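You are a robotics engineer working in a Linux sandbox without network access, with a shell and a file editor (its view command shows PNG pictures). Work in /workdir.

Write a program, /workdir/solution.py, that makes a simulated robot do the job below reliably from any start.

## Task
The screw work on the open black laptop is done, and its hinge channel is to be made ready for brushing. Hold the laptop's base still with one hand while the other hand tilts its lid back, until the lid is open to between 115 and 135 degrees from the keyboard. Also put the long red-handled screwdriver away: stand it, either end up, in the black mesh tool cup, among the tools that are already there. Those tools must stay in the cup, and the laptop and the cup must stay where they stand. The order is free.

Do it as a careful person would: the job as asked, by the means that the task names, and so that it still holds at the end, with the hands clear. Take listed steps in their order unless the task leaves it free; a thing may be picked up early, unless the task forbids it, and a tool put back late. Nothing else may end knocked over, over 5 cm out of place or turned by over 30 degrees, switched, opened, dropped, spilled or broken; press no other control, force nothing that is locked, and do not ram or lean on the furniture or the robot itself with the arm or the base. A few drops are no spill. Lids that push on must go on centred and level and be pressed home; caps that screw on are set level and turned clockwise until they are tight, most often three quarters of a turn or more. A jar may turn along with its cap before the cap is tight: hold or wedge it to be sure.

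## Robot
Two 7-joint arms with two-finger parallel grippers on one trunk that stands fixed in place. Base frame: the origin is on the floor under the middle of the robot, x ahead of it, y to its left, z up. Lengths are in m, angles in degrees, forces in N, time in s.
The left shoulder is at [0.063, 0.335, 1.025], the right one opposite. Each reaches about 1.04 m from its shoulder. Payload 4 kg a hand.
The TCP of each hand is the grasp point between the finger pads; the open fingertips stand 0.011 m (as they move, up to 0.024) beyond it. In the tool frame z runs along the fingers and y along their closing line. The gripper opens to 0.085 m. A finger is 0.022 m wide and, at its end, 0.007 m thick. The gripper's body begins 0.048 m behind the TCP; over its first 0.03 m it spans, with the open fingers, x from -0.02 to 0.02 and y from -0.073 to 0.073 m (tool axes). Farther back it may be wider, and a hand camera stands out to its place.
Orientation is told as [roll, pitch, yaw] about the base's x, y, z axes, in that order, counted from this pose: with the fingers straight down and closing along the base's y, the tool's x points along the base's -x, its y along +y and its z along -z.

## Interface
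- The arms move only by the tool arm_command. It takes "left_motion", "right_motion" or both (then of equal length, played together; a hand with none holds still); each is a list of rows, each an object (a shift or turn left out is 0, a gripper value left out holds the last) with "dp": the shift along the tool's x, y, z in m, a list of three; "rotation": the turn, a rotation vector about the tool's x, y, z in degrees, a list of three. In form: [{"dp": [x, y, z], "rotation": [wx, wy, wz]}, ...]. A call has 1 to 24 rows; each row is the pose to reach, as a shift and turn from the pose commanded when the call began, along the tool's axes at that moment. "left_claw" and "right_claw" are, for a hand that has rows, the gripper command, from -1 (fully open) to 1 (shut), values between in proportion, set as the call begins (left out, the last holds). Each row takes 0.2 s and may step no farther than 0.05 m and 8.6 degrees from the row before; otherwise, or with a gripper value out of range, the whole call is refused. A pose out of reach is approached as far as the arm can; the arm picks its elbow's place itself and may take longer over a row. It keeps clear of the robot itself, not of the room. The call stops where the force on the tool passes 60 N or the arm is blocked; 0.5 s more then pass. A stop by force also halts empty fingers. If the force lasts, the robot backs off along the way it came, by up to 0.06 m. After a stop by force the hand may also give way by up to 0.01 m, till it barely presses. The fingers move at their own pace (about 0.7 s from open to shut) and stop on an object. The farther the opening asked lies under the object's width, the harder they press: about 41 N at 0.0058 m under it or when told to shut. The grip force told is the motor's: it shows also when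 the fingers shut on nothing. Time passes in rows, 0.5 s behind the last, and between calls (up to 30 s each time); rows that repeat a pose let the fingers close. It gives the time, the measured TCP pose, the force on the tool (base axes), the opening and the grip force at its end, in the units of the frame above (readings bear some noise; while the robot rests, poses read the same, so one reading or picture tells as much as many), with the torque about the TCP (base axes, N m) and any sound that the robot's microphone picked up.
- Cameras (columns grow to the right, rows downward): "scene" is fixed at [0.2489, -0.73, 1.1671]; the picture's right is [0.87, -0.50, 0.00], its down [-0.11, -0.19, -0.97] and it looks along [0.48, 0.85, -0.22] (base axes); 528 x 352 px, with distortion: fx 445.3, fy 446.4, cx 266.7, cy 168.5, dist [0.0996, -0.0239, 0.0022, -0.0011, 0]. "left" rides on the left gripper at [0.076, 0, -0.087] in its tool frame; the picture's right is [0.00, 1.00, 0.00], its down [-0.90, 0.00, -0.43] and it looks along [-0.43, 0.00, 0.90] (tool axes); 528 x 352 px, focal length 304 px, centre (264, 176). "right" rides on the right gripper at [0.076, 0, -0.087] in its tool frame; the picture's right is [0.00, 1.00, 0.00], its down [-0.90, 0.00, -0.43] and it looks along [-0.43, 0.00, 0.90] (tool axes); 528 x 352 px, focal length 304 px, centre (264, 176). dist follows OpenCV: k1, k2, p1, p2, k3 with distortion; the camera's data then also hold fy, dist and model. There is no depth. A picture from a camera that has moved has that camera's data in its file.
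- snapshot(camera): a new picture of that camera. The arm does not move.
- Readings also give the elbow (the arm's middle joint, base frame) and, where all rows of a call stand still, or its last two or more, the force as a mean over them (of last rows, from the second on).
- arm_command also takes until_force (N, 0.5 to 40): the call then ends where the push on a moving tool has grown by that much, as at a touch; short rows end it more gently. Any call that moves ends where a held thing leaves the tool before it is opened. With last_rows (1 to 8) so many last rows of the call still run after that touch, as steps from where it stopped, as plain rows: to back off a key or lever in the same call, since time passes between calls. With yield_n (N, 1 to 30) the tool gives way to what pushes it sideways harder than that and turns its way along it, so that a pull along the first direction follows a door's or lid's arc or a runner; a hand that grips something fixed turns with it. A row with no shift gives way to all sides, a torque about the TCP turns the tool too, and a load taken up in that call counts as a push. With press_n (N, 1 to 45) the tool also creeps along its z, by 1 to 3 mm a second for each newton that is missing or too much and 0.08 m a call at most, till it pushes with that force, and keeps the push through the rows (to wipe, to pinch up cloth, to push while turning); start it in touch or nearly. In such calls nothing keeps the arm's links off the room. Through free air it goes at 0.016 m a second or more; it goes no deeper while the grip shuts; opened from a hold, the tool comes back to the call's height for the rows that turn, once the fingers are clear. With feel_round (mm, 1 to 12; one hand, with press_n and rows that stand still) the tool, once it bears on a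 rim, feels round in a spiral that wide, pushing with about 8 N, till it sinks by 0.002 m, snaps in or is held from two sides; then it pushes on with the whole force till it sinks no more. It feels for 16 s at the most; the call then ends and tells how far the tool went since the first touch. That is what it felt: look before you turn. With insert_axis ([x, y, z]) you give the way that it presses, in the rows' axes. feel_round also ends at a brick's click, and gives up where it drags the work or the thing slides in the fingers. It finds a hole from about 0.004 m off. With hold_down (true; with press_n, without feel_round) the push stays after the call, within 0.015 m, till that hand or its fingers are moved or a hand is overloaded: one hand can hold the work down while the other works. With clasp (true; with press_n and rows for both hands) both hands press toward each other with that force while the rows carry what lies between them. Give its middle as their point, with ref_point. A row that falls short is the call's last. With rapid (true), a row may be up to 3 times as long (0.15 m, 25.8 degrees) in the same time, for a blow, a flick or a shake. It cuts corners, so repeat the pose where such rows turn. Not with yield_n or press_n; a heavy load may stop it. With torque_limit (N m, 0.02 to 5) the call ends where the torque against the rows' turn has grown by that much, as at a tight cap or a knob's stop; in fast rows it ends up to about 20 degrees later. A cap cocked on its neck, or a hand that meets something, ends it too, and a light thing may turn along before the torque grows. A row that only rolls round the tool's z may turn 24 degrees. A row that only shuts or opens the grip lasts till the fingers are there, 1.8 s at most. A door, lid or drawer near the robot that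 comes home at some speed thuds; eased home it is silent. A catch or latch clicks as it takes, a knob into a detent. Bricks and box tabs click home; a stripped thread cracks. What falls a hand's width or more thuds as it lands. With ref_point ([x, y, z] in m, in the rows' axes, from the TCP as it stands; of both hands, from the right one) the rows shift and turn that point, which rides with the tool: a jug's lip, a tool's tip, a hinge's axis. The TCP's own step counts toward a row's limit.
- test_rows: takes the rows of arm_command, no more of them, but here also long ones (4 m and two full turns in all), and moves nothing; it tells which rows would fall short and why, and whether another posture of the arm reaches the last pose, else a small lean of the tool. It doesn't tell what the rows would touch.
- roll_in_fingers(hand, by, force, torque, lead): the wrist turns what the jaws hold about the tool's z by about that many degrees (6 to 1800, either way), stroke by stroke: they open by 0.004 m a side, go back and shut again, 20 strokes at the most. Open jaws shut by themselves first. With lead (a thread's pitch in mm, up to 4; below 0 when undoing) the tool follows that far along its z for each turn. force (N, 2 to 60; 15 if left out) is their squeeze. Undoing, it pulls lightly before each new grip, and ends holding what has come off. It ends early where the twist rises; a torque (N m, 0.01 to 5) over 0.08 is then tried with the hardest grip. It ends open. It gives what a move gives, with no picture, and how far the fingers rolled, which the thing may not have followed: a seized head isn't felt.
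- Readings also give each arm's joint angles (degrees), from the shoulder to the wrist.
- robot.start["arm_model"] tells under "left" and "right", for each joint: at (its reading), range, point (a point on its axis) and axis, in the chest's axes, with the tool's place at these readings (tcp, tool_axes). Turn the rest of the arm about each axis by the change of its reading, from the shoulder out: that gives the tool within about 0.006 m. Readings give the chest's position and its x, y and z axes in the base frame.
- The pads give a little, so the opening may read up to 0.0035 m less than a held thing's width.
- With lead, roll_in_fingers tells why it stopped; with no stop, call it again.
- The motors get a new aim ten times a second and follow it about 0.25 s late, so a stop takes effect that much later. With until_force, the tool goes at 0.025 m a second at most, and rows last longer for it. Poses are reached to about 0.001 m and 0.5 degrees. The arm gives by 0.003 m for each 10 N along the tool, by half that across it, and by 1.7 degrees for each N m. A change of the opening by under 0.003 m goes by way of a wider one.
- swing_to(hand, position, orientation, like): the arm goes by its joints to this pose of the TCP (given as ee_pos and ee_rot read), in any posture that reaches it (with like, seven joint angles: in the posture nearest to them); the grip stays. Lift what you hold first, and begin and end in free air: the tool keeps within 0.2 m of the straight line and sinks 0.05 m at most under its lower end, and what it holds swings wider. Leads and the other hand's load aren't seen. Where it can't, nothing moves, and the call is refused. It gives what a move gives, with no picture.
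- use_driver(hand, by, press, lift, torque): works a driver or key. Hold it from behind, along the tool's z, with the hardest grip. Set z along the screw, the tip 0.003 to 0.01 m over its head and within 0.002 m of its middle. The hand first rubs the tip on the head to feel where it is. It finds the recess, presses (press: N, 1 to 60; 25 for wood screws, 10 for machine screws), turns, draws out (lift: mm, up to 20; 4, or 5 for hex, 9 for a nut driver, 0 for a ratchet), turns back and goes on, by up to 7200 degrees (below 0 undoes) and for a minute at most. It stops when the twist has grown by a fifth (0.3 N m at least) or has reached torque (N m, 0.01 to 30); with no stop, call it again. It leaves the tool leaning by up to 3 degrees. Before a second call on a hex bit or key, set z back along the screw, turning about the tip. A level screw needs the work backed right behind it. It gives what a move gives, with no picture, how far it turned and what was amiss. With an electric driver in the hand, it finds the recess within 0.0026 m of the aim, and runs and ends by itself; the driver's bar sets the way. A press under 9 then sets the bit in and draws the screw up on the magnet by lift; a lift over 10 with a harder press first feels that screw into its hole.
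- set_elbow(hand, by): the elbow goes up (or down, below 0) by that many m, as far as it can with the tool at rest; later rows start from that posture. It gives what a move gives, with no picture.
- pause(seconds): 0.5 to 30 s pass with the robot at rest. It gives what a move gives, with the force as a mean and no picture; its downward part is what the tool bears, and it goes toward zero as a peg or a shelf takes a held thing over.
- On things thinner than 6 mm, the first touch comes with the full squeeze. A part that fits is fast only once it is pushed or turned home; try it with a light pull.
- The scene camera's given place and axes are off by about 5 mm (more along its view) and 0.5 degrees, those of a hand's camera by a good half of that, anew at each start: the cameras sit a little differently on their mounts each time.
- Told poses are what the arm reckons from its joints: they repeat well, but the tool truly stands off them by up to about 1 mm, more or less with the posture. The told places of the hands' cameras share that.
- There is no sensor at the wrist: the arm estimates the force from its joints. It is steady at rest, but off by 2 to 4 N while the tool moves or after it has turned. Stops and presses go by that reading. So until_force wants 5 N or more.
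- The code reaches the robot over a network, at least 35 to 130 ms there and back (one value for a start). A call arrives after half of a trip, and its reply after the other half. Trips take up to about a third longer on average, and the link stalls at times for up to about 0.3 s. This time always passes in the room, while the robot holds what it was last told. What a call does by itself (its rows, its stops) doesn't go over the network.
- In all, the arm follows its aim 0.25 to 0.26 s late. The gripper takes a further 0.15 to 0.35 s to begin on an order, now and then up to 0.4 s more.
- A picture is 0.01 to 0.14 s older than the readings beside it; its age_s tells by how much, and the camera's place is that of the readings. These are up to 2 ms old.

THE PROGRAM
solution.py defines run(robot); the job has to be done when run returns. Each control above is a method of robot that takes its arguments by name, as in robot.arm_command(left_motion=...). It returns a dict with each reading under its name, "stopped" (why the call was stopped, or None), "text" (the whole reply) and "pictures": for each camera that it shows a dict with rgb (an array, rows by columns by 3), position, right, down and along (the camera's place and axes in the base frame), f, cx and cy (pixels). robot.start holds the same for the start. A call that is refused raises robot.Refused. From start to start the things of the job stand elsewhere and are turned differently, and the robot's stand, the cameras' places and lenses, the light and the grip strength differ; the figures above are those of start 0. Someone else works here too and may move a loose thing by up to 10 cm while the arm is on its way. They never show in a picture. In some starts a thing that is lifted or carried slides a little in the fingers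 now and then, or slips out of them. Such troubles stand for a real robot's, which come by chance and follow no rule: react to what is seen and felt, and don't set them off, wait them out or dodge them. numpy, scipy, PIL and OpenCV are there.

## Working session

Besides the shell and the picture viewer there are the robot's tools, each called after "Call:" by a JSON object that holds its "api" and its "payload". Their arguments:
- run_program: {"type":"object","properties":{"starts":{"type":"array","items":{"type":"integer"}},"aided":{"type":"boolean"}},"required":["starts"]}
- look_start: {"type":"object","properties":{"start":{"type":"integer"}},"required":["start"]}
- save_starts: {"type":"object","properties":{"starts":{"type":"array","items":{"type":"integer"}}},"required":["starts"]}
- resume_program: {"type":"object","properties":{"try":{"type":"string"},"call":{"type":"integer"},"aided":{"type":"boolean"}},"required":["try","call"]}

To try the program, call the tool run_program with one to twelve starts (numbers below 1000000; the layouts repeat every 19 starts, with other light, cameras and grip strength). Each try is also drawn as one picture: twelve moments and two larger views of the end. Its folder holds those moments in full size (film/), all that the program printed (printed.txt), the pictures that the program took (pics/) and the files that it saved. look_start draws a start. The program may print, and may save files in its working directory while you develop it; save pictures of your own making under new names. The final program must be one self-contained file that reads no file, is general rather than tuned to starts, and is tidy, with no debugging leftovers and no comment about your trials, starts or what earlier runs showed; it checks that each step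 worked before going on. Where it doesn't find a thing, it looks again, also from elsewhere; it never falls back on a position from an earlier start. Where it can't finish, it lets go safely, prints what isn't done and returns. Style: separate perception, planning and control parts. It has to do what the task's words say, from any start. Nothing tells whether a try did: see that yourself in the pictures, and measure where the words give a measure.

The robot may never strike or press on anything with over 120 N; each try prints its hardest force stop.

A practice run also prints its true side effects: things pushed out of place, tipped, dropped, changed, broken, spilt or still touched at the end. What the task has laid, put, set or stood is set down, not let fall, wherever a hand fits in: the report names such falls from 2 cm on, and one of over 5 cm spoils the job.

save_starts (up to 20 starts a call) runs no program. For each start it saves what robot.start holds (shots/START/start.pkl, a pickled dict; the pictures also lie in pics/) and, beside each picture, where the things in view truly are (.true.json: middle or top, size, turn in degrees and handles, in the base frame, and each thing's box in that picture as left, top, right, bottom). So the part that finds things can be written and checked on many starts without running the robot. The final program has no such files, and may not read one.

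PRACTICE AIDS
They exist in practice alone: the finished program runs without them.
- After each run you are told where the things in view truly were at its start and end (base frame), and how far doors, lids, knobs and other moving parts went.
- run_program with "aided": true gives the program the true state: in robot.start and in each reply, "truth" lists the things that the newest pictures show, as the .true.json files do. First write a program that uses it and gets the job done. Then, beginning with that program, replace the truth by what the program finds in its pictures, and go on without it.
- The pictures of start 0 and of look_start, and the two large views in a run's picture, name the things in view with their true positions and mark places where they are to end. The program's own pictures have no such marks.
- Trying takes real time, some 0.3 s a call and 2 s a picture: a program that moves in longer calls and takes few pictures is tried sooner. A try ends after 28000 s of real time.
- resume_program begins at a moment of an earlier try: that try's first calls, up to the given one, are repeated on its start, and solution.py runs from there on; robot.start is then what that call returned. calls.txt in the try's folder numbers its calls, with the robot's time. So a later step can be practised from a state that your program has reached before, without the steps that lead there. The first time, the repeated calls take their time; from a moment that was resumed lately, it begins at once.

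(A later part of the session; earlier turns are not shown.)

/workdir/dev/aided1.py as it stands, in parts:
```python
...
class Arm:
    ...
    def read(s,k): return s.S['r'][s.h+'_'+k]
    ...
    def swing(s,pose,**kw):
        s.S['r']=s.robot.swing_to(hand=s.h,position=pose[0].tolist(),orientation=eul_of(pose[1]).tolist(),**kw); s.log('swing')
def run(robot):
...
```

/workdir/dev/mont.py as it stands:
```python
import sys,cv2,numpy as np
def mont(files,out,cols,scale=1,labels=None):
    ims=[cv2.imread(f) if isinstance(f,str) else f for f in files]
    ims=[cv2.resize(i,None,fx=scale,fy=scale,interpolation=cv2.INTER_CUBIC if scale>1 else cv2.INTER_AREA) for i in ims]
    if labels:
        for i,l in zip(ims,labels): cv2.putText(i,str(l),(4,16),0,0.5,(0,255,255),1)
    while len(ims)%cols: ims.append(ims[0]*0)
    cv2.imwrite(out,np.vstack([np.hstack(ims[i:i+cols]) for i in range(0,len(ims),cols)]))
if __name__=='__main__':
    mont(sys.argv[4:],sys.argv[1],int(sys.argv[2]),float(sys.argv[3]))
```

```bash
cd /workdir; mkdir -p src; cat > src/a_head.py <<'E'
"""Tilt the open laptop's lid back and stand the red screwdriver in the mesh tool cup.

The right hand presses on the palm rest while the left pushes the lid's top frame along its arc.
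Then the right hand takes the screwdriver by the handle and stands it, tip down, in the free part
of the cup, while the left hand's camera watches. Units: m, degrees, N; base frame unless noted.
"""
from dataclasses import dataclass
from itertools import combinations, product

import cv2
import numpy as np
from scipy.ndimage import map_coordinates
from scipy.optimize import least_squares
from scipy.spatial.transform import Rotation

# ======================================================================================
# Geometry and the shapes of the things
# ======================================================================================

UP = np.array([0.0, 0.0, 1.0])


def unit(v):
    v = np.asarray(v, float)
    return v / np.linalg.norm(v, axis=-1, keepdims=True)


def sin(angle):
    return np.sin(np.radians(angle))


def cos(angle):
    return np.cos(np.radians(angle))


def level(heading):
    """The level unit vector with this heading."""
    return np.array([cos(heading), sin(heading), 0.0])


def heading_of(v):
    return np.degrees(np.arctan2(v[1], v[0]))


def wrap(angle, around=0.0):
    return (angle - around + 180.0) % 360.0 - 180.0 + around


def turn(axis, angle):
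    return Rotation.from_rotvec(unit(axis) * angle, degrees=True).as_matrix()


def corners(xs, ys, zs):
    return np.array(list(product(xs, ys, zs)), float)


def rings(origin, axis, profile, count=32):
    """Points on circles round an axis; profile lists (distance along it, radius)."""
    first = unit(np.cross(axis, np.eye(3)[np.argmin(np.abs(axis))]))
    angles = np.arange(count)[:, None] * 360.0 / count
    circle = cos(angles) * first + sin(angles) * np.cross(axis, first)
    return np.vstack([origin + s * axis + r * circle for s, r in profile])


def box_distance(points, low, high):
    """Distance of points from an axis-aligned box, below zero inside it."""
    beyond = np.maximum(np.subtract(low, points), np.subtract(points, high))
    return np.linalg.norm(np.maximum(beyond, 0), axis=-1) + np.minimum(beyond.max(axis=-1), 0)


@dataclass
class Laptop:
    """Own axes: x from the palm rest to the hinge, y to the user's left, z up from the bench."""
    foot: np.ndarray
    heading: float
    angle: float

    HALF_DEPTH, HALF_WIDTH, HEIGHT = 0.103, 0.1515, 0.018
    CHANNEL_FRONT, CHANNEL_HALF_WIDTH = 0.078, 0.101
    PIVOT = np.array([0.108, 0.0, 0.020])
    LID_LOW, LID_HIGH = (0.001, -0.150, 0.012), (0.008, 0.150, 0.209)
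    PALM_REST = np.array([-0.072, -0.088, HEIGHT])

    @property
    def axes(self):
        return turn(UP, self.heading)

    def place(self, points):
        return self.foot + points @ self.axes.T

    def lid_axes(self, angle):
        """Axes of the lid at its pivot: x through it to its back, z toward its top edge."""
        return self.axes @ turn([0, 1, 0], angle - 90.0)

    def base_parts(self):
        heights = (0.0, self.HEIGHT)
        parts = [corners((-self.HALF_DEPTH, self.CHANNEL_FRONT), (-self.HALF_WIDTH, self.HALF_WIDTH), heights)]
        for side in (-1, 1):
            ear = (side * self.CHANNEL_HALF_WIDTH, side * self.HALF_WIDTH)
            parts.append(corners((self.CHANNEL_FRONT, self.HALF_DEPTH), ear, heights))
        return [self.place(part) for part in parts]

    def lid_part(self):
        return self.place(self.PIVOT) + corners(*zip(self.LID_LOW, self.LID_HIGH)) @ self.lid_axes(self.angle).T

    def distance(self, points):
        half = np.array([self.HALF_DEPTH, self.HALF_WIDTH, self.HEIGHT])
        base = box_distance((points - self.foot) @ self.axes, -half, half)
        in_lid = (points - self.place(self.PIVOT)) @ self.lid_axes(self.angle)
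        return np.minimum(base, box_distance(in_lid, self.LID_LOW, self.LID_HIGH))


@dataclass
class Cup:
    """crowd is the heading toward which the tools in it lean, if that is known."""
    foot: np.ndarray
    crowd: float = None

    RIM_RADIUS, FOOT_RADIUS, INNER_RADIUS = 0.044, 0.040, 0.039
    HEIGHT, FLOOR, TOOLS_HEIGHT = 0.101, 0.004, 0.162

    def parts(self):
        profile = [(0.001, self.FOOT_RADIUS), (self.HEIGHT - 0.002, self.RIM_RADIUS)]
        return [rings(self.foot, UP, profile, 48)]

    def distance(self, points):
        """Distance from the cup and from the bunch of tools that sticks out of it."""
        def cylinder(foot, radius, low, high):
            offset = points - foot
            flat = np.stack([np.linalg.norm(offset[..., :2], axis=-1), offset[..., 2]], axis=-1)
            return box_distance(flat, (-radius, low), (radius, high))

        body = cylinder(self.foot, self.RIM_RADIUS, 0.0, self.HEIGHT)
        if self.crowd is None:
            return np.minimum(body, cylinder(self.foot, 0.065, self.HEIGHT, self.TOOLS_HEIGHT))
        bunch = [cylinder(self.foot + 0.046 * level(self.crowd + spread), 0.018, self.HEIGHT, self.TOOLS_HEIGHT)
                 for spread in (-35, 0, 35)]
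        return np.min([body, *bunch], axis=0)


@dataclass
class Driver:
    """The screwdriver: butt is the handle's free end, axis points from there to the tip."""
    butt: np.ndarray
    axis: np.ndarray

    LENGTH, HANDLE, RADIUS = 0.207, 0.107, 0.0095
    BODY = np.array([(0.0, 0.004), (0.002, 0.007), (0.006, 0.009), (0.014, 0.0105), (0.068, 0.0105), (0.086, 0.0074)])
    COLLAR = np.array([(0.086, 0.0074), (0.096, 0.0082), (0.103, 0.0078), (0.107, 0.006)])

    def at(self, distance):
        return self.butt + distance * self.axis

    @property
    def tip(self):
        return self.at(self.LENGTH)

    @property
    def middle(self):
        """Middle of the handle."""
        return self.at(self.HANDLE / 2)

    def parts(self, girth=1.0):
        return [rings(self.butt, self.axis, profile * (1.0, girth), 16) for profile in (self.BODY, self.COLLAR)]


@dataclass
class Pose:
    """Place and axes of a tool."""
    position: np.ndarray
    axes: np.ndarray

    CAMERA_ON_FAR_SIDE = np.diag([1.0, -1.0, -1.0])

    @classmethod
    def of(cls, position, heading, pitch=0.0, roll=0.0):
        """Fingers down, camera toward heading; pitch raises the fingers that way; roll tips their closing line."""
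        rotation = Rotation.from_euler("ZXY", [heading, roll, -pitch], degrees=True)
        return cls(np.asarray(position, float), rotation.as_matrix() @ cls.CAMERA_ON_FAR_SIDE)

    def angles(self):
        rotation = Rotation.from_matrix(self.axes @ self.CAMERA_ON_FAR_SIDE)
        heading, roll, pitch = rotation.as_euler("ZXY", degrees=True)
        return np.array([heading, -pitch, roll])

    def place(self, points):
        return self.position + np.asarray(points) @ self.axes.T

    def shifted(self, shift):
        return Pose(self.position + shift, self.axes)

    def with_point_at(self, point, target):
        """The same axes, placed so that this point of the tool lies at target."""
        return Pose(target - self.axes @ point, self.axes)


E
cat > src/b_perception.py <<'E'
# ======================================================================================
# Perception
# ======================================================================================

# Convex pieces of one fully open finger as the hand's camera sees it (tool frame).
FINGER_PIECES = [np.array(piece) / 1000 for piece in (
    [(11, 48.1, 9.5), (11, 40.6, 9.5), (-7.1, 42.6, 15.2), (-10.5, 42.6, 13.5), (-11.9, 42.6, 10.8),
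     (-11.8, 42.6, -22.2), (11, 48, -23.5)],
    [(7, 50.8, 6.8), (7, 53.3, 6.5), (7, 54.7, 1.7), (7, 54.6, -20.7), (-7, 45.4, -24.6), (0, 46, 0.8)],
    [(12, 50.7, -25.5), (12, 58.7, -33.3), (12, 71.2, -37.6), (0, 68.5, -46.3), (-12, 33.1, -39.9),
     (-12, 46.1, -22.6), (7, 47.3, -20.4)])]
OPEN_FINGERS = [piece * (1, side, 1) for piece in FINGER_PIECES for side in (-1, 1)]
MAP_STEP = 0.004
MAP_X, MAP_Y = np.arange(0.30, 1.05, MAP_STEP), np.arange(-0.70, 0.60, MAP_STEP)


class View:
    """A hand camera's picture, with layers that show dark things and red things."""

    def __init__(self, picture, tool, mount_error=None):
        """With mount_error (shift in the tool frame, roll) the camera is corrected and open fingers are masked."""
        self.tool = tool
        self.position = np.array(picture["position"], float)
        self.axes = np.column_stack([picture["right"], picture["down"], picture["along"]])
        self.focal, self.centre = picture["f"], np.array([picture["cx"], picture["cy"]]) - 0.5
        rgb = cv2.GaussianBlur(np.asarray(picture["rgb"], np.float32), (0, 0), 0.7)
        self.rgb = rgb / max(np.percentile(rgb[..., 0], 90), 30.0)
        red, green, blue = np.moveaxis(self.rgb, -1, 0)
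        self.layers = {
            "dark": np.clip(1.0 - red, 0.15, 1.0),
            "red": cv2.morphologyEx(red - np.maximum(green, blue), cv2.MORPH_CLOSE, np.ones((5, 5))),
            "colour": self.rgb.max(axis=-1) - self.rgb.min(axis=-1),
        }
        self.hidden = np.zeros(red.shape, np.uint8)
        if mount_error is not None:
            self.position += tool.axes @ mount_error[:3]
            self.axes = self.axes @ turn(UP, mount_error[3])
            for piece in OPEN_FINGERS:
                cv2.fillConvexPoly(self.hidden, cv2.convexHull(self.project(tool.place(piece)).astype(np.int32)), 1)
            self.hidden = cv2.dilate(self.hidden, np.ones((9, 9)))

    def project(self, points):
        local = (points - self.position) @ self.axes
        return self.centre + self.focal * local[..., :2] / np.maximum(local[..., 2:], 0.02)

    def rays(self, pixels):
        flat = (np.asarray(pixels, float) - self.centre) / self.focal
        return unit(np.concatenate([flat, np.ones_like(flat[..., :1])], axis=-1) @ self.axes.T)

    def on_plane(self, pixels, point, normal):
        rays = self.rays(pixels)
        return self.position + rays * (((point - self.position) @ normal) / (rays @ normal))[..., None]

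    def sample(self, layer, pixels):
        """The layer's values at these pixels; NaN where they are hidden or off the picture."""
        where = [pixels[..., 1], pixels[..., 0]]
        values = map_coordinates(self.layers[layer], where, order=1, cval=np.nan)
        return np.where(map_coordinates(self.hidden, where, order=0) > 0, np.nan, values)

    def darkness(self, points):
        """From 0 where the points show the bench to 1 where they show something black."""
        return np.clip((self.sample("dark", self.project(points)) - 0.35) / 0.25, 0.0, 1.0)

    def red_patches(self):
        """Pixels of each patch of pure red (not orange, not wood)."""
        red, green, blue = np.moveaxis(self.rgb, -1, 0)
        mask = (red > 0.15) & (red > 2.2 * green) & (green - blue < 0.16 * red) & (red > 1.6 * blue)
        mask = cv2.morphologyEx((mask & (self.hidden == 0)).astype(np.uint8), cv2.MORPH_CLOSE, np.ones((5, 5)))
        count, labels, stats, _ = cv2.connectedComponentsWithStats(mask)
        return [np.argwhere(labels == k)[:, ::-1].astype(float)
                for k in range(1, count) if stats[k, cv2.CC_STAT_AREA] >= 60]


class Outline:
    """Evenly spaced points on the outline of a set of convex parts in a view, with outward normals."""

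    def __init__(self, view, parts, spacing=3.0):
        self.view = view
        pixels = [view.project(part).astype(np.float32) for part in parts]
        hulls = [cv2.convexHull(p, returnPoints=False)[:, 0] for p in pixels]
        flat, offsets = np.vstack(pixels), np.cumsum([0] + [len(p) for p in pixels])
        pieces = []
        for k, hull in enumerate(hulls):
            start, end = hull + offsets[k], np.roll(hull, -1) + offsets[k]
            lengths = np.linalg.norm(flat[end] - flat[start], axis=1)
            ends = np.cumsum(lengths)
            arc = np.arange(spacing / 2, ends[-1], max(spacing, ends[-1] / 600))
            edge = np.searchsorted(ends, arc)
            share = 1.0 - (ends[edge] - arc) / lengths[edge]
            start, end = start[edge], end[edge]
            points = flat[start] + share[:, None] * (flat[end] - flat[start])
            normals = unit(flat[end] - flat[start])[:, ::-1] * (1, -1)
            normals *= np.sign(np.sum(normals * (points - pixels[k].mean(axis=0)), axis=1))[:, None]
            others = [pixels[j][hulls[j]] for j in range(len(parts)) if j != k]
            free = np.array([all(cv2.pointPolygonTest(other, tuple(map(float, p)), False) < 0 for other in others)
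                             for p in points + 2.0 * normals], bool)
            pieces.append([a[free] for a in (start, end, share, points, normals)])
        self.start, self.end, self.share, self.points, self.normals = map(np.concatenate, zip(*pieces))

    def find_edges(self, layer, reach):
        """For each point, how far out along its normal the layer drops most steeply, and by how much."""
        steps = np.arange(-reach - 1.0, reach + 1.01, 0.5)
        profiles = self.view.sample(layer, self.points[:, None] + self.normals[:, None] * steps[:, None])
        drops, steps = profiles[:, :-4] - profiles[:, 4:], steps[2:-2]
        seen = np.isfinite(drops).all(axis=1)
        drops = np.nan_to_num(drops)
        best = np.argmax(drops * (1.0 - 0.3 * (steps / reach) ** 2), axis=1)
        strength = drops[np.arange(len(best)), best]
        weights = np.maximum(drops - 0.6 * strength[:, None], 0) * (np.abs(steps - steps[best, None]) <= 2.0)
        offset = weights @ steps / np.maximum(weights.sum(axis=1), 1e-9)
        return offset, np.where(seen, strength, np.nan)

    def shift(self, parts):
        """How far each point moves out along its normal when the parts take this place."""
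        flat = self.view.project(np.vstack(parts))
        points = flat[self.start] + self.share[:, None] * (flat[self.end] - flat[self.start])
        return np.sum((points - self.points) * self.normals, axis=1)


EDGE_STRENGTH = 0.05


def edge_support(views, parts_in, layer):
    """Share of the visible outline that lies on an edge; little of it being visible counts against it."""
    hits, seen, total = 0.0, 0, 0
    for view in views:
        offset, strength = Outline(view, parts_in(view)).find_edges(layer, 4.0)
        hits += np.sum(np.exp(-(offset / 1.6) ** 2)[strength > EDGE_STRENGTH])
        seen, total = seen + np.isfinite(strength).sum(), total + len(strength)
    return hits / max(seen, 0.3 * total, 1)


def fit_outline(views, shape, spreads, layer, reaches=(10, 6, 4, 3, 3)):
    """Parameters x, near zero within spreads, that lay the outline of shape(x, view) on the pictures' edges."""
    spreads = np.asarray(spreads, float)
    x = np.zeros(len(spreads))
    for reach in reaches:
        outlines = [Outline(view, shape(x, view)) for view in views]
        edges = [outline.find_edges(layer, reach) for outline in outlines]

        def residuals(scaled):
            rows = [scaled]
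            for outline, (offset, strength) in zip(outlines, edges):
                miss = (outline.shift(shape(scaled * spreads, outline.view)) - offset)[strength > EDGE_STRENGTH]
                rows.append(0.5 * miss / (1.0 + (miss / (0.35 * reach)) ** 2) ** 0.4)
            return np.concatenate(rows)

        x = least_squares(residuals, x / spreads, max_nfev=12).x * spreads
    return x, edge_support(views, lambda view: shape(x, view), layer)


def measure_mount(views):
    """How the camera sits off its told place on the hand, from where the open fingers appear; None if unclear."""
    def fingers(error, view):
        roll = turn(view.axes[:, 2], -error[3])
        eye = view.position + view.tool.axes @ error[:3]
        return [view.position + (view.tool.place(piece) - eye) @ roll.T for piece in OPEN_FINGERS]

    shifts = corners(np.arange(-30, 31), np.arange(-30, 31), [0])[:, :2]
    score = np.zeros(len(shifts))
    for view in views:
        outline = Outline(view, fingers(np.zeros(4), view))
        inner, outer = (view.sample("dark", outline.points + side * outline.normals + shifts[:, None])
                        for side in (-2.5, 2.5))
        score += np.nansum(inner - outer, axis=1)
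    view = views[0]
    depth = (view.tool.position - view.position) @ view.axes[:, 2]
    rough = np.append(-view.tool.axes.T @ view.axes[:, :2] @ shifts[np.argmax(score)] * depth / view.focal, 0.0)
    x, support = fit_outline(views, lambda x, view: fingers(rough + x, view), [0.003] * 3 + [0.3], "dark")
    return rough + x if support > 0.3 else None


def dark_maps(views, height, stride=1):
    """Each view's darkness, laid out on the level plane at this height."""
    xs, ys = np.meshgrid(MAP_X[::stride], MAP_Y[::stride], indexing="ij")
    points = np.stack([xs, ys, np.full_like(xs, height)], axis=-1)
    return np.array([view.darkness(points) for view in views])


def common_dark(views, height):
    """What all views that see a place on this plane show as dark; one half where none sees it."""
    return np.nan_to_num(np.fmin.reduce(dark_maps(views, height)), nan=0.5).astype(np.float32)


def pattern_match(dark, pattern, heading=0.0):
    """Mean darkness in the first of the pattern's two regions less that in the second, at each place of the map."""
    span = np.arange(-55, 56) * MAP_STEP
    xs, ys = np.meshgrid(span, span, indexing="ij")
    inside, outside = pattern(xs * cos(heading) + ys * sin(heading), ys * cos(heading) - xs * sin(heading))
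    kernel = (inside / inside.sum() - outside / outside.sum()).astype(np.float32)
    return cv2.filter2D(dark - 0.5, -1, kernel, borderType=cv2.BORDER_CONSTANT)


def map_peak(score, height):
    i, j = np.unravel_index(np.argmax(score), score.shape)
    return np.array([MAP_X[i], MAP_Y[j], height])


def find_bench_height(views):
    """The height of the plane on which the views agree best, or None."""
    def agreement(height):
        scores = []
        for first, second in combinations(dark_maps(views, height, 2), 2):
            both = np.isfinite(first + second)
            if both.sum() > 800 and min(first[both].std(), second[both].std()) > 0.1:
                scores.append(np.corrcoef(first[both], second[both])[0, 1])
        return np.mean(scores) if scores else 0.0

    score, height = max((agreement(height), height) for height in np.arange(0.60, 0.93, 0.008))
    return height if score > 0.4 else None


def fit_laptop(views, guess, height_spread):
    """The laptop near guess, with its lid's angle measured anew, or None."""
    def moved(x):
        return Laptop(guess.foot + x[:3], guess.heading + x[3], guess.angle)

    x, support = fit_outline(views, lambda x, _: moved(x).base_parts(), [0.01, 0.01, height_spread, 3.0], "dark")
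    if support < 0.5:
        return None
    base = moved(x)

    def lid(angle):
        return [Laptop(base.foot, base.heading, angle).lid_part()]

    rough = max(np.arange(50.0, 150.0), key=lambda angle: edge_support(views, lambda _: lid(angle), "dark"))
    x, support = fit_outline(views, lambda x, _: lid(rough + x[0]), [3.0], "dark", (4, 3))
    return Laptop(base.foot, base.heading, rough + x[0]) if support > 0.3 else None


def find_laptop(views, bench, height_spread):
    """The open laptop: a black base with bench round it and in its hinge channel."""
    def pattern(x, y):
        beyond = np.maximum(-Laptop.HALF_DEPTH - x, np.abs(y) - Laptop.HALF_WIDTH)
        channel = (np.abs(x - 0.094) < 0.010) & (np.abs(y) < Laptop.CHANNEL_HALF_WIDTH - 0.008)
        before_hinge = x < Laptop.CHANNEL_FRONT - 0.004
        inside = (beyond < -0.004) & (beyond > -0.03) & before_hinge
        return inside, (beyond > 0.004) & (beyond < 0.018) & before_hinge | channel

    dark = common_dark(views, bench + Laptop.HEIGHT)
    scores = {heading: pattern_match(dark, pattern, heading) for heading in range(-72, 73, 4)}
    heading = max(scores, key=lambda h: scores[h].max())
    if scores[heading].max() < 0.55:
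        return None
    return fit_laptop(views, Laptop(map_peak(scores[heading], bench), heading, 90.0), height_spread)


def fit_cup(views, guess):
    """The cup near guess (or None) and how well it fits."""
    def moved(x):
        return Cup(guess.foot + (x[0], x[1], 0.0), guess.crowd)

    x, support = fit_outline(views, lambda x, _: moved(x).parts(), [0.01, 0.01], "dark")
    return (moved(x) if support > 0.45 else None), support


def find_cup(views, bench):
    """The mesh cup: a black floor with bench round it, and a black ring at the height of its rim."""
    def floor(x, y):
        radius = np.hypot(x, y)
        return radius < Cup.FOOT_RADIUS - 0.004, np.abs(radius - Cup.RIM_RADIUS - 0.012) < 0.006

    def rim(x, y):
        radius = np.hypot(x, y)
        return np.abs(radius - Cup.RIM_RADIUS + 0.002) < 0.003, np.abs(radius - Cup.RIM_RADIUS - 0.010) < 0.005

    score = (pattern_match(common_dark(views, bench), floor)
             + pattern_match(common_dark(views, bench + Cup.HEIGHT), rim))
    fits = []
    for _ in range(4):
        foot = map_peak(score, bench)
        fits.append(fit_cup(views, Cup(foot)))
        score[np.hypot(MAP_X[:, None] - foot[0], MAP_Y - foot[1]) < 0.04] = -np.inf
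    return max(fits, key=lambda fit: fit[1])[0]


def find_crowd(view, cup):
    """The heading toward which the coloured tools lean, from a view straight down into the cup."""
    span = np.linspace(-0.034, 0.034, 35)
    offsets = corners(span, span, [0.0])
    offsets = offsets[np.linalg.norm(offsets, axis=1) <= span[-1]]
    colour = np.nan_to_num(view.sample("colour", view.project(cup.foot + offsets + Cup.HEIGHT * UP)))
    tools = offsets[colour > 0.15]
    return heading_of(tools.mean(axis=0)) if len(tools) > 20 else None


def long_ends(points):
    """The two ends of an elongated cloud of points, and its width."""
    middle = points.mean(axis=0)
    directions = np.linalg.svd(points - middle, full_matrices=False)[2]
    along, across = ((points - middle) @ directions[:2].T).T
    return middle + np.outer([along.min(), along.max()], directions[0]), np.ptp(across)


def spot_handle(views, bench):
    """Rough ends of the red handle where it lies on the bench, or None."""
    found = []
    for view in views:
        for patch in view.red_patches():
            ends, width = long_ends(view.on_plane(patch, (bench + Driver.RADIUS) * UP, UP))
            length = np.linalg.norm(ends[1] - ends[0])
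            if 0.06 < length < 0.16 and 2.4 * width < length:
                found.append((abs(length - Driver.HANDLE), ends))
    return min(found, key=lambda item: item[0])[1] if found else None


def fit_driver(views, guess, normal, slack):
    """The screwdriver near guess, which is known along normal to within slack, and how well it fits."""
    side = unit(np.cross(guess.axis, normal))
    normal = np.cross(side, guess.axis)

    def moved(x):
        axis = unit(guess.axis + x[3] * side + x[4] * normal)
        middle = guess.middle + x[0] * guess.axis + x[1] * side + x[2] * normal
        return Driver(middle - axis * Driver.HANDLE / 2, axis)

    spreads = [0.01, 0.01, slack, 0.15, slack / Driver.HANDLE, 0.05]
    x, support = fit_outline(views, lambda x, _: moved(x).parts(1.0 + x[5]), spreads, "red", (8, 5, 3, 3))
    return moved(x), support


def driver_between(butt, collar):
    axis = unit(collar - butt)
    return Driver((butt + collar - axis * Driver.HANDLE) / 2, axis)


def triangulate(views, pixels):
    """The point nearest to the rays through these pixels, and how far it is from them."""
    across = [np.eye(3) - np.outer(ray, ray) for ray in (view.rays(p) for view, p in zip(views, pixels))]
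    point = np.linalg.lstsq(sum(across), sum(a @ view.position for a, view in zip(across, views)), rcond=None)[0]
    return point, max(np.linalg.norm(a @ (point - view.position)) for a, view in zip(across, views))


def find_driver(views):
    """The screwdriver in any pose, from two or more views, or None. The handle's waist tells its ends apart."""
    fits = []
    for pair in combinations(views, 2):
        for first, second in product(*([long_ends(patch)[0] for patch in view.red_patches()] for view in pair)):
            for other in (second, second[::-1]):
                (a, miss_a), (b, miss_b) = (triangulate(pair, pixels) for pixels in zip(first, other))
                if max(miss_a, miss_b) < 0.015 and 0.07 < np.linalg.norm(a - b) < 0.14:
                    normal = unit(pair[0].position - a)
                    fits += [fit_driver(views, driver_between(*ends), normal, 0.015) for ends in ((a, b), (b, a))]
    driver, support = max(fits, key=lambda fit: fit[1], default=(None, 0.0))
    return driver if support > 0.5 else None


def find_held_driver(view, tool, expected):
    """The screwdriver between the fingers of the hand at tool, seen from its side, or None."""
    closing_line = tool.axes[:, 1]
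    patches = [view.on_plane(patch, tool.position, closing_line) for patch in view.red_patches()]
    patches = [patch for patch in patches if np.linalg.norm(patch - tool.position, axis=1).min() < 0.04]
    if not patches:
        return None
    ends = long_ends(np.vstack(patches))[0]
    guess = driver_between(*sorted(ends, key=lambda end: end @ expected.axis))
    driver, support = fit_driver([view], guess, closing_line, 0.0003)
    return driver if support > 0.45 else None


E
cat > dev/lib.py <<'E'
import sys,pickle,json,numpy as np,cv2,types,os,glob,time
sys.path.insert(0,'/workdir/dev')
from mont import mont
S=types.ModuleType('S'); sys.modules['S']=S
exec(compile(''.join(open(f).read() for f in sorted(glob.glob('/workdir/src/*.py'))),'solution','exec'),S.__dict__)
from scipy.spatial.transform import Rotation as Rot
np.set_printoptions(precision=4,suppress=True,linewidth=160)
def tool_of(pic):
    C=np.array([[0,1,0],[-0.9031,0,-0.4295],[-0.4295,0,0.9031]]).T
    R=Rot.from_matrix(np.c_[pic['right'],pic['down'],pic['along']]@C.T).as_matrix()
    return S.Pose(np.array(pic['position'])-R@np.array([0.076,0,-0.087]),R)
def loadpic(f):
    p=json.load(open(f[:-4]+'.json')); p['rgb']=cv2.imread(f)[...,::-1].copy(); return p
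def start(s):
    d=pickle.load(open(f'/workdir/shots/{s}/start.pkl','rb')); T={}
    for c in ['scene','left','right']:
        for t in json.load(open(f'/workdir/shots/{s}/pics/000_{c}.true.json'))['things']: T[t['name']]=t
    return d,T
def draw(view,partsets,scale=2):
    im=cv2.resize(np.clip(view.rgb*220,0,255).astype(np.uint8)[...,::-1],None,fx=scale,fy=scale,interpolation=cv2.INTER_CUBIC)
    for parts in partsets:
        for p in S.Outline(view,parts).points:
            q=((p+.5)*scale).astype(int)
            if 0<=q[0]<im.shape[1] and 0<=q[1]<im.shape[0]: im[q[1],q[0]]=(0,255,0); im[q[1],min(q[0]+1,im.shape[1]-1)]=(0,255,0)
    return im
E
cat > dev/t1.py <<'E'
from lib import *
E=[]
for s in range(39):
    d,T=start(s); out=[s]; V={}
    t=time.time()
    for c in ['left','right']:
        p=d['pictures'][c]; tool=S.Pose(np.array(d[c+'_ee_pos']),Rot.from_euler('xyz',d[c+'_ee_rot'],degrees=True).as_matrix()@np.diag([-1,1,-1]))
        if s==0: print(tool.axes.T@(p['position']-tool.position))
        e=S.measure_mount([S.View(p,tool)])
        if e is not None: E.append(e)
        else: out.append(c+' nomount')
        V[c]=S.View(p,tool,e if e is not None else np.zeros(4))
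    vs=list(V.values())
    h=S.find_bench_height(vs); out.append(None if h is None else round(h,3))
    l=S.find_laptop([V['left']],h or .77,0.01)
    out.append(None if l is None else (np.round((l.foot-T['open laptop']['centre']+[0,0,.009])*1000,1).tolist(),round(l.heading,1),round(l.angle,1)))
    c=S.find_cup(vs,0.77); out.append(None if c is None else np.round((c.foot-T['mesh tool cup']['centre'])[:2]*1000,1).tolist())
    e=S.spot_handle(vs,0.77); out.append(None if e is None else np.round((e.mean(0)-T['red screwdriver']['centre']-[.05,0,0])[:2]*1000,1).tolist())
    print(*out,round(time.time()-t,1))
E=np.array(E)*[1000,1000,1000,1]; print(E.mean(0),np.median(E,0),E.std(0),len(E))
E
cd dev; python3 t1.py 2>&1 | sed 's/np.float64//g'
```

```text
[ 0.0763 -0.0011 -0.0881]
[ 0.0759  0.0004 -0.0872]
0 0.792 ([5.8, -1.6, -5.8], (-1.4), (80.6)) [-5.1, 2.0] [1.4, -0.2] 1.1
1 0.8 ([7.1, 1.4, -1.0], (-1.3), (50.9)) [-2.7, 4.2] [4.7, 5.1] 1.1
2 0.776 ([5.8, -1.0, -7.3], (-1.1), (81.9)) [-2.4, 0.3] [4.6, -3.0] 1.1
3 0.792 ([8.5, 0.4, -4.7], (-1.0), (81.2)) [-0.1, 2.7] [9.2, 3.7] 1.1
4 0.784 ([8.5, 0.5, -4.5], (-1.2), (79.8)) [-1.5, 1.2] None 1.1
5 0.792 ([4.5, -0.3, -7.6], (-1.1), (82.9)) [-1.3, 4.0] [0.3, 2.7] 1.0
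6 0.784 ([5.4, -1.5, -7.0], (-1.2), (84.4)) [-2.9, 1.8] [1.4, -0.6] 1.0
7 0.784 ([8.6, -1.7, -2.0], (-0.9), (80.9)) [0.3, 1.6] [3.1, -0.8] 1.0
8 right nomount 0.784 ([7.9, -0.7, -6.9], (-1.3), (81.7)) [1.6, -3.3] [8.9, -4.0] 1.1
9 right nomount 0.784 ([7.4, 0.8, -5.5], (-1.1), (81.8)) [2.1, 1.4] [4.4, 1.3] 1.1
10 0.76 ([7.1, 5.1, -10.7], (-1.1), (81.2)) [-0.3, -2.3] [5.7, -4.5] 1.1
11 0.784 ([0.9, -0.1, 3.0], (-0.9), (83.4)) [-0.2, 0.5] [5.6, -3.4] 1.1
12 0.776 ([5.8, -1.0, -6.1], (-1.3), (80.0)) [-3.5, 0.4] [3.8, 1.4] 1.1
13 0.784 ([5.6, -1.4, -8.3], (-1.0), (56.0)) [-4.2, 1.5] [1.3, 2.3] 1.1
14 0.776 ([6.0, -0.6, -8.4], (-1.0), (82.9)) [0.6, -0.0] [5.5, -2.8] 1.0
15 0.784 ([-0.2, -1.6, -1.1], (-1.0), (84.2)) [-2.5, 2.8] [4.2, 2.3] 1.1
16 right nomount 0.8 ([4.5, 0.3, -5.7], (-0.9), (83.4)) [-1.3, 7.1] [4.6, 3.7] 1.0
17 0.776 ([1.6, 4.6, 0.9], (-1.3), (84.2)) [-2.1, 2.5] [6.2, 1.3] 0.9
18 0.792 ([9.1, -1.8, -6.5], (-1.2), (81.2)) [0.8, 0.2] [3.8, 1.2] 0.9
19 right nomount 0.792 ([11.7, -1.5, -12.3], (-1.3), (64.8)) [-2.5, 1.4] [3.4, 1.8] 0.9
20 0.768 ([11.4, 2.7, -13.7], (-1.0), (62.3)) [1.2, -0.9] [6.0, -2.7] 0.9
21 0.776 ([6.4, 0.7, -8.1], (-1.2), (81.9)) [-1.1, 1.5] None 0.9
22 0.768 ([4.8, 1.8, -8.5], (-1.1), (82.2)) [-3.9, -0.0] [1.4, -3.1] 0.9
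23 0.776 None [-2.4, 1.5] [4.5, -1.6] 0.9
24 0.776 ([6.2, 3.2, -7.2], (-0.9), (68.6)) [-3.8, 0.1] [3.5, 6.5] 0.9
25 left nomount 0.784 ([2.1, 1.1, 1.8], (-0.9), (50.9)) [-1.3, 2.1] [5.0, 1.0] 0.9
26 0.792 ([0.4, -3.1, 2.1], (-0.8), (68.3)) [1.0, 0.2] [5.2, -7.5] 0.9
27 0.792 ([6.7, 0.3, -5.8], (-1.1), (58.9)) [-2.9, 3.9] [-0.0, 2.7] 0.9
28 0.776 ([10.9, 2.3, -8.2], (-1.0), (82.5)) [1.3, -0.4] [5.1, -2.8] 0.9
29 right nomount 0.784 ([8.5, 1.1, -6.0], (-1.1), (79.8)) [1.9, 1.0] [11.0, 2.8] 0.9
30 left nomount 0.776 ([0.5, 1.1, 4.6], (-1.0), (74.3)) [-1.5, -1.3] [6.7, -4.5] 0.9
31 0.784 ([1.2, -2.9, -1.2], (-0.7), (84.2)) [-1.5, 0.1] [4.5, -3.9] 0.9
32 0.784 ([7.4, -0.2, -2.1], (-0.8), (82.1)) [-0.7, 3.5] [8.4, -0.5] 0.9
33 0.776 ([7.8, 0.8, 0.7], (-1.0), (84.2)) None [2.0, -1.2] 0.9
34 0.776 ([5.8, 1.6, -7.9], (-1.0), (84.1)) [-2.0, 4.3] [4.8, 2.7] 0.9
35 0.776 ([8.3, -0.2, -6.7], (-1.1), (56.0)) [-4.6, 0.3] [0.6, -3.0] 0.9
36 0.776 ([3.5, 0.7, -3.0], (-0.6), (84.2)) [-4.2, 0.1] [5.3, 0.8] 1.1
37 0.776 ([4.4, 1.0, -9.6], (-0.7), (70.1)) [-0.8, 2.3] [3.6, -0.1] 1.1
38 left nomount 0.768 ([12.0, 6.4, -4.9], (-1.6), (71.0)) [-0.1, 1.7] [0.9, -1.9] 1.1
[0.03   0.2788 2.7196 0.013 ] [-0.1434  0.2396  3.1164  0.0389] [1.9983 2.3151 2.4397 0.1503] 70
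```

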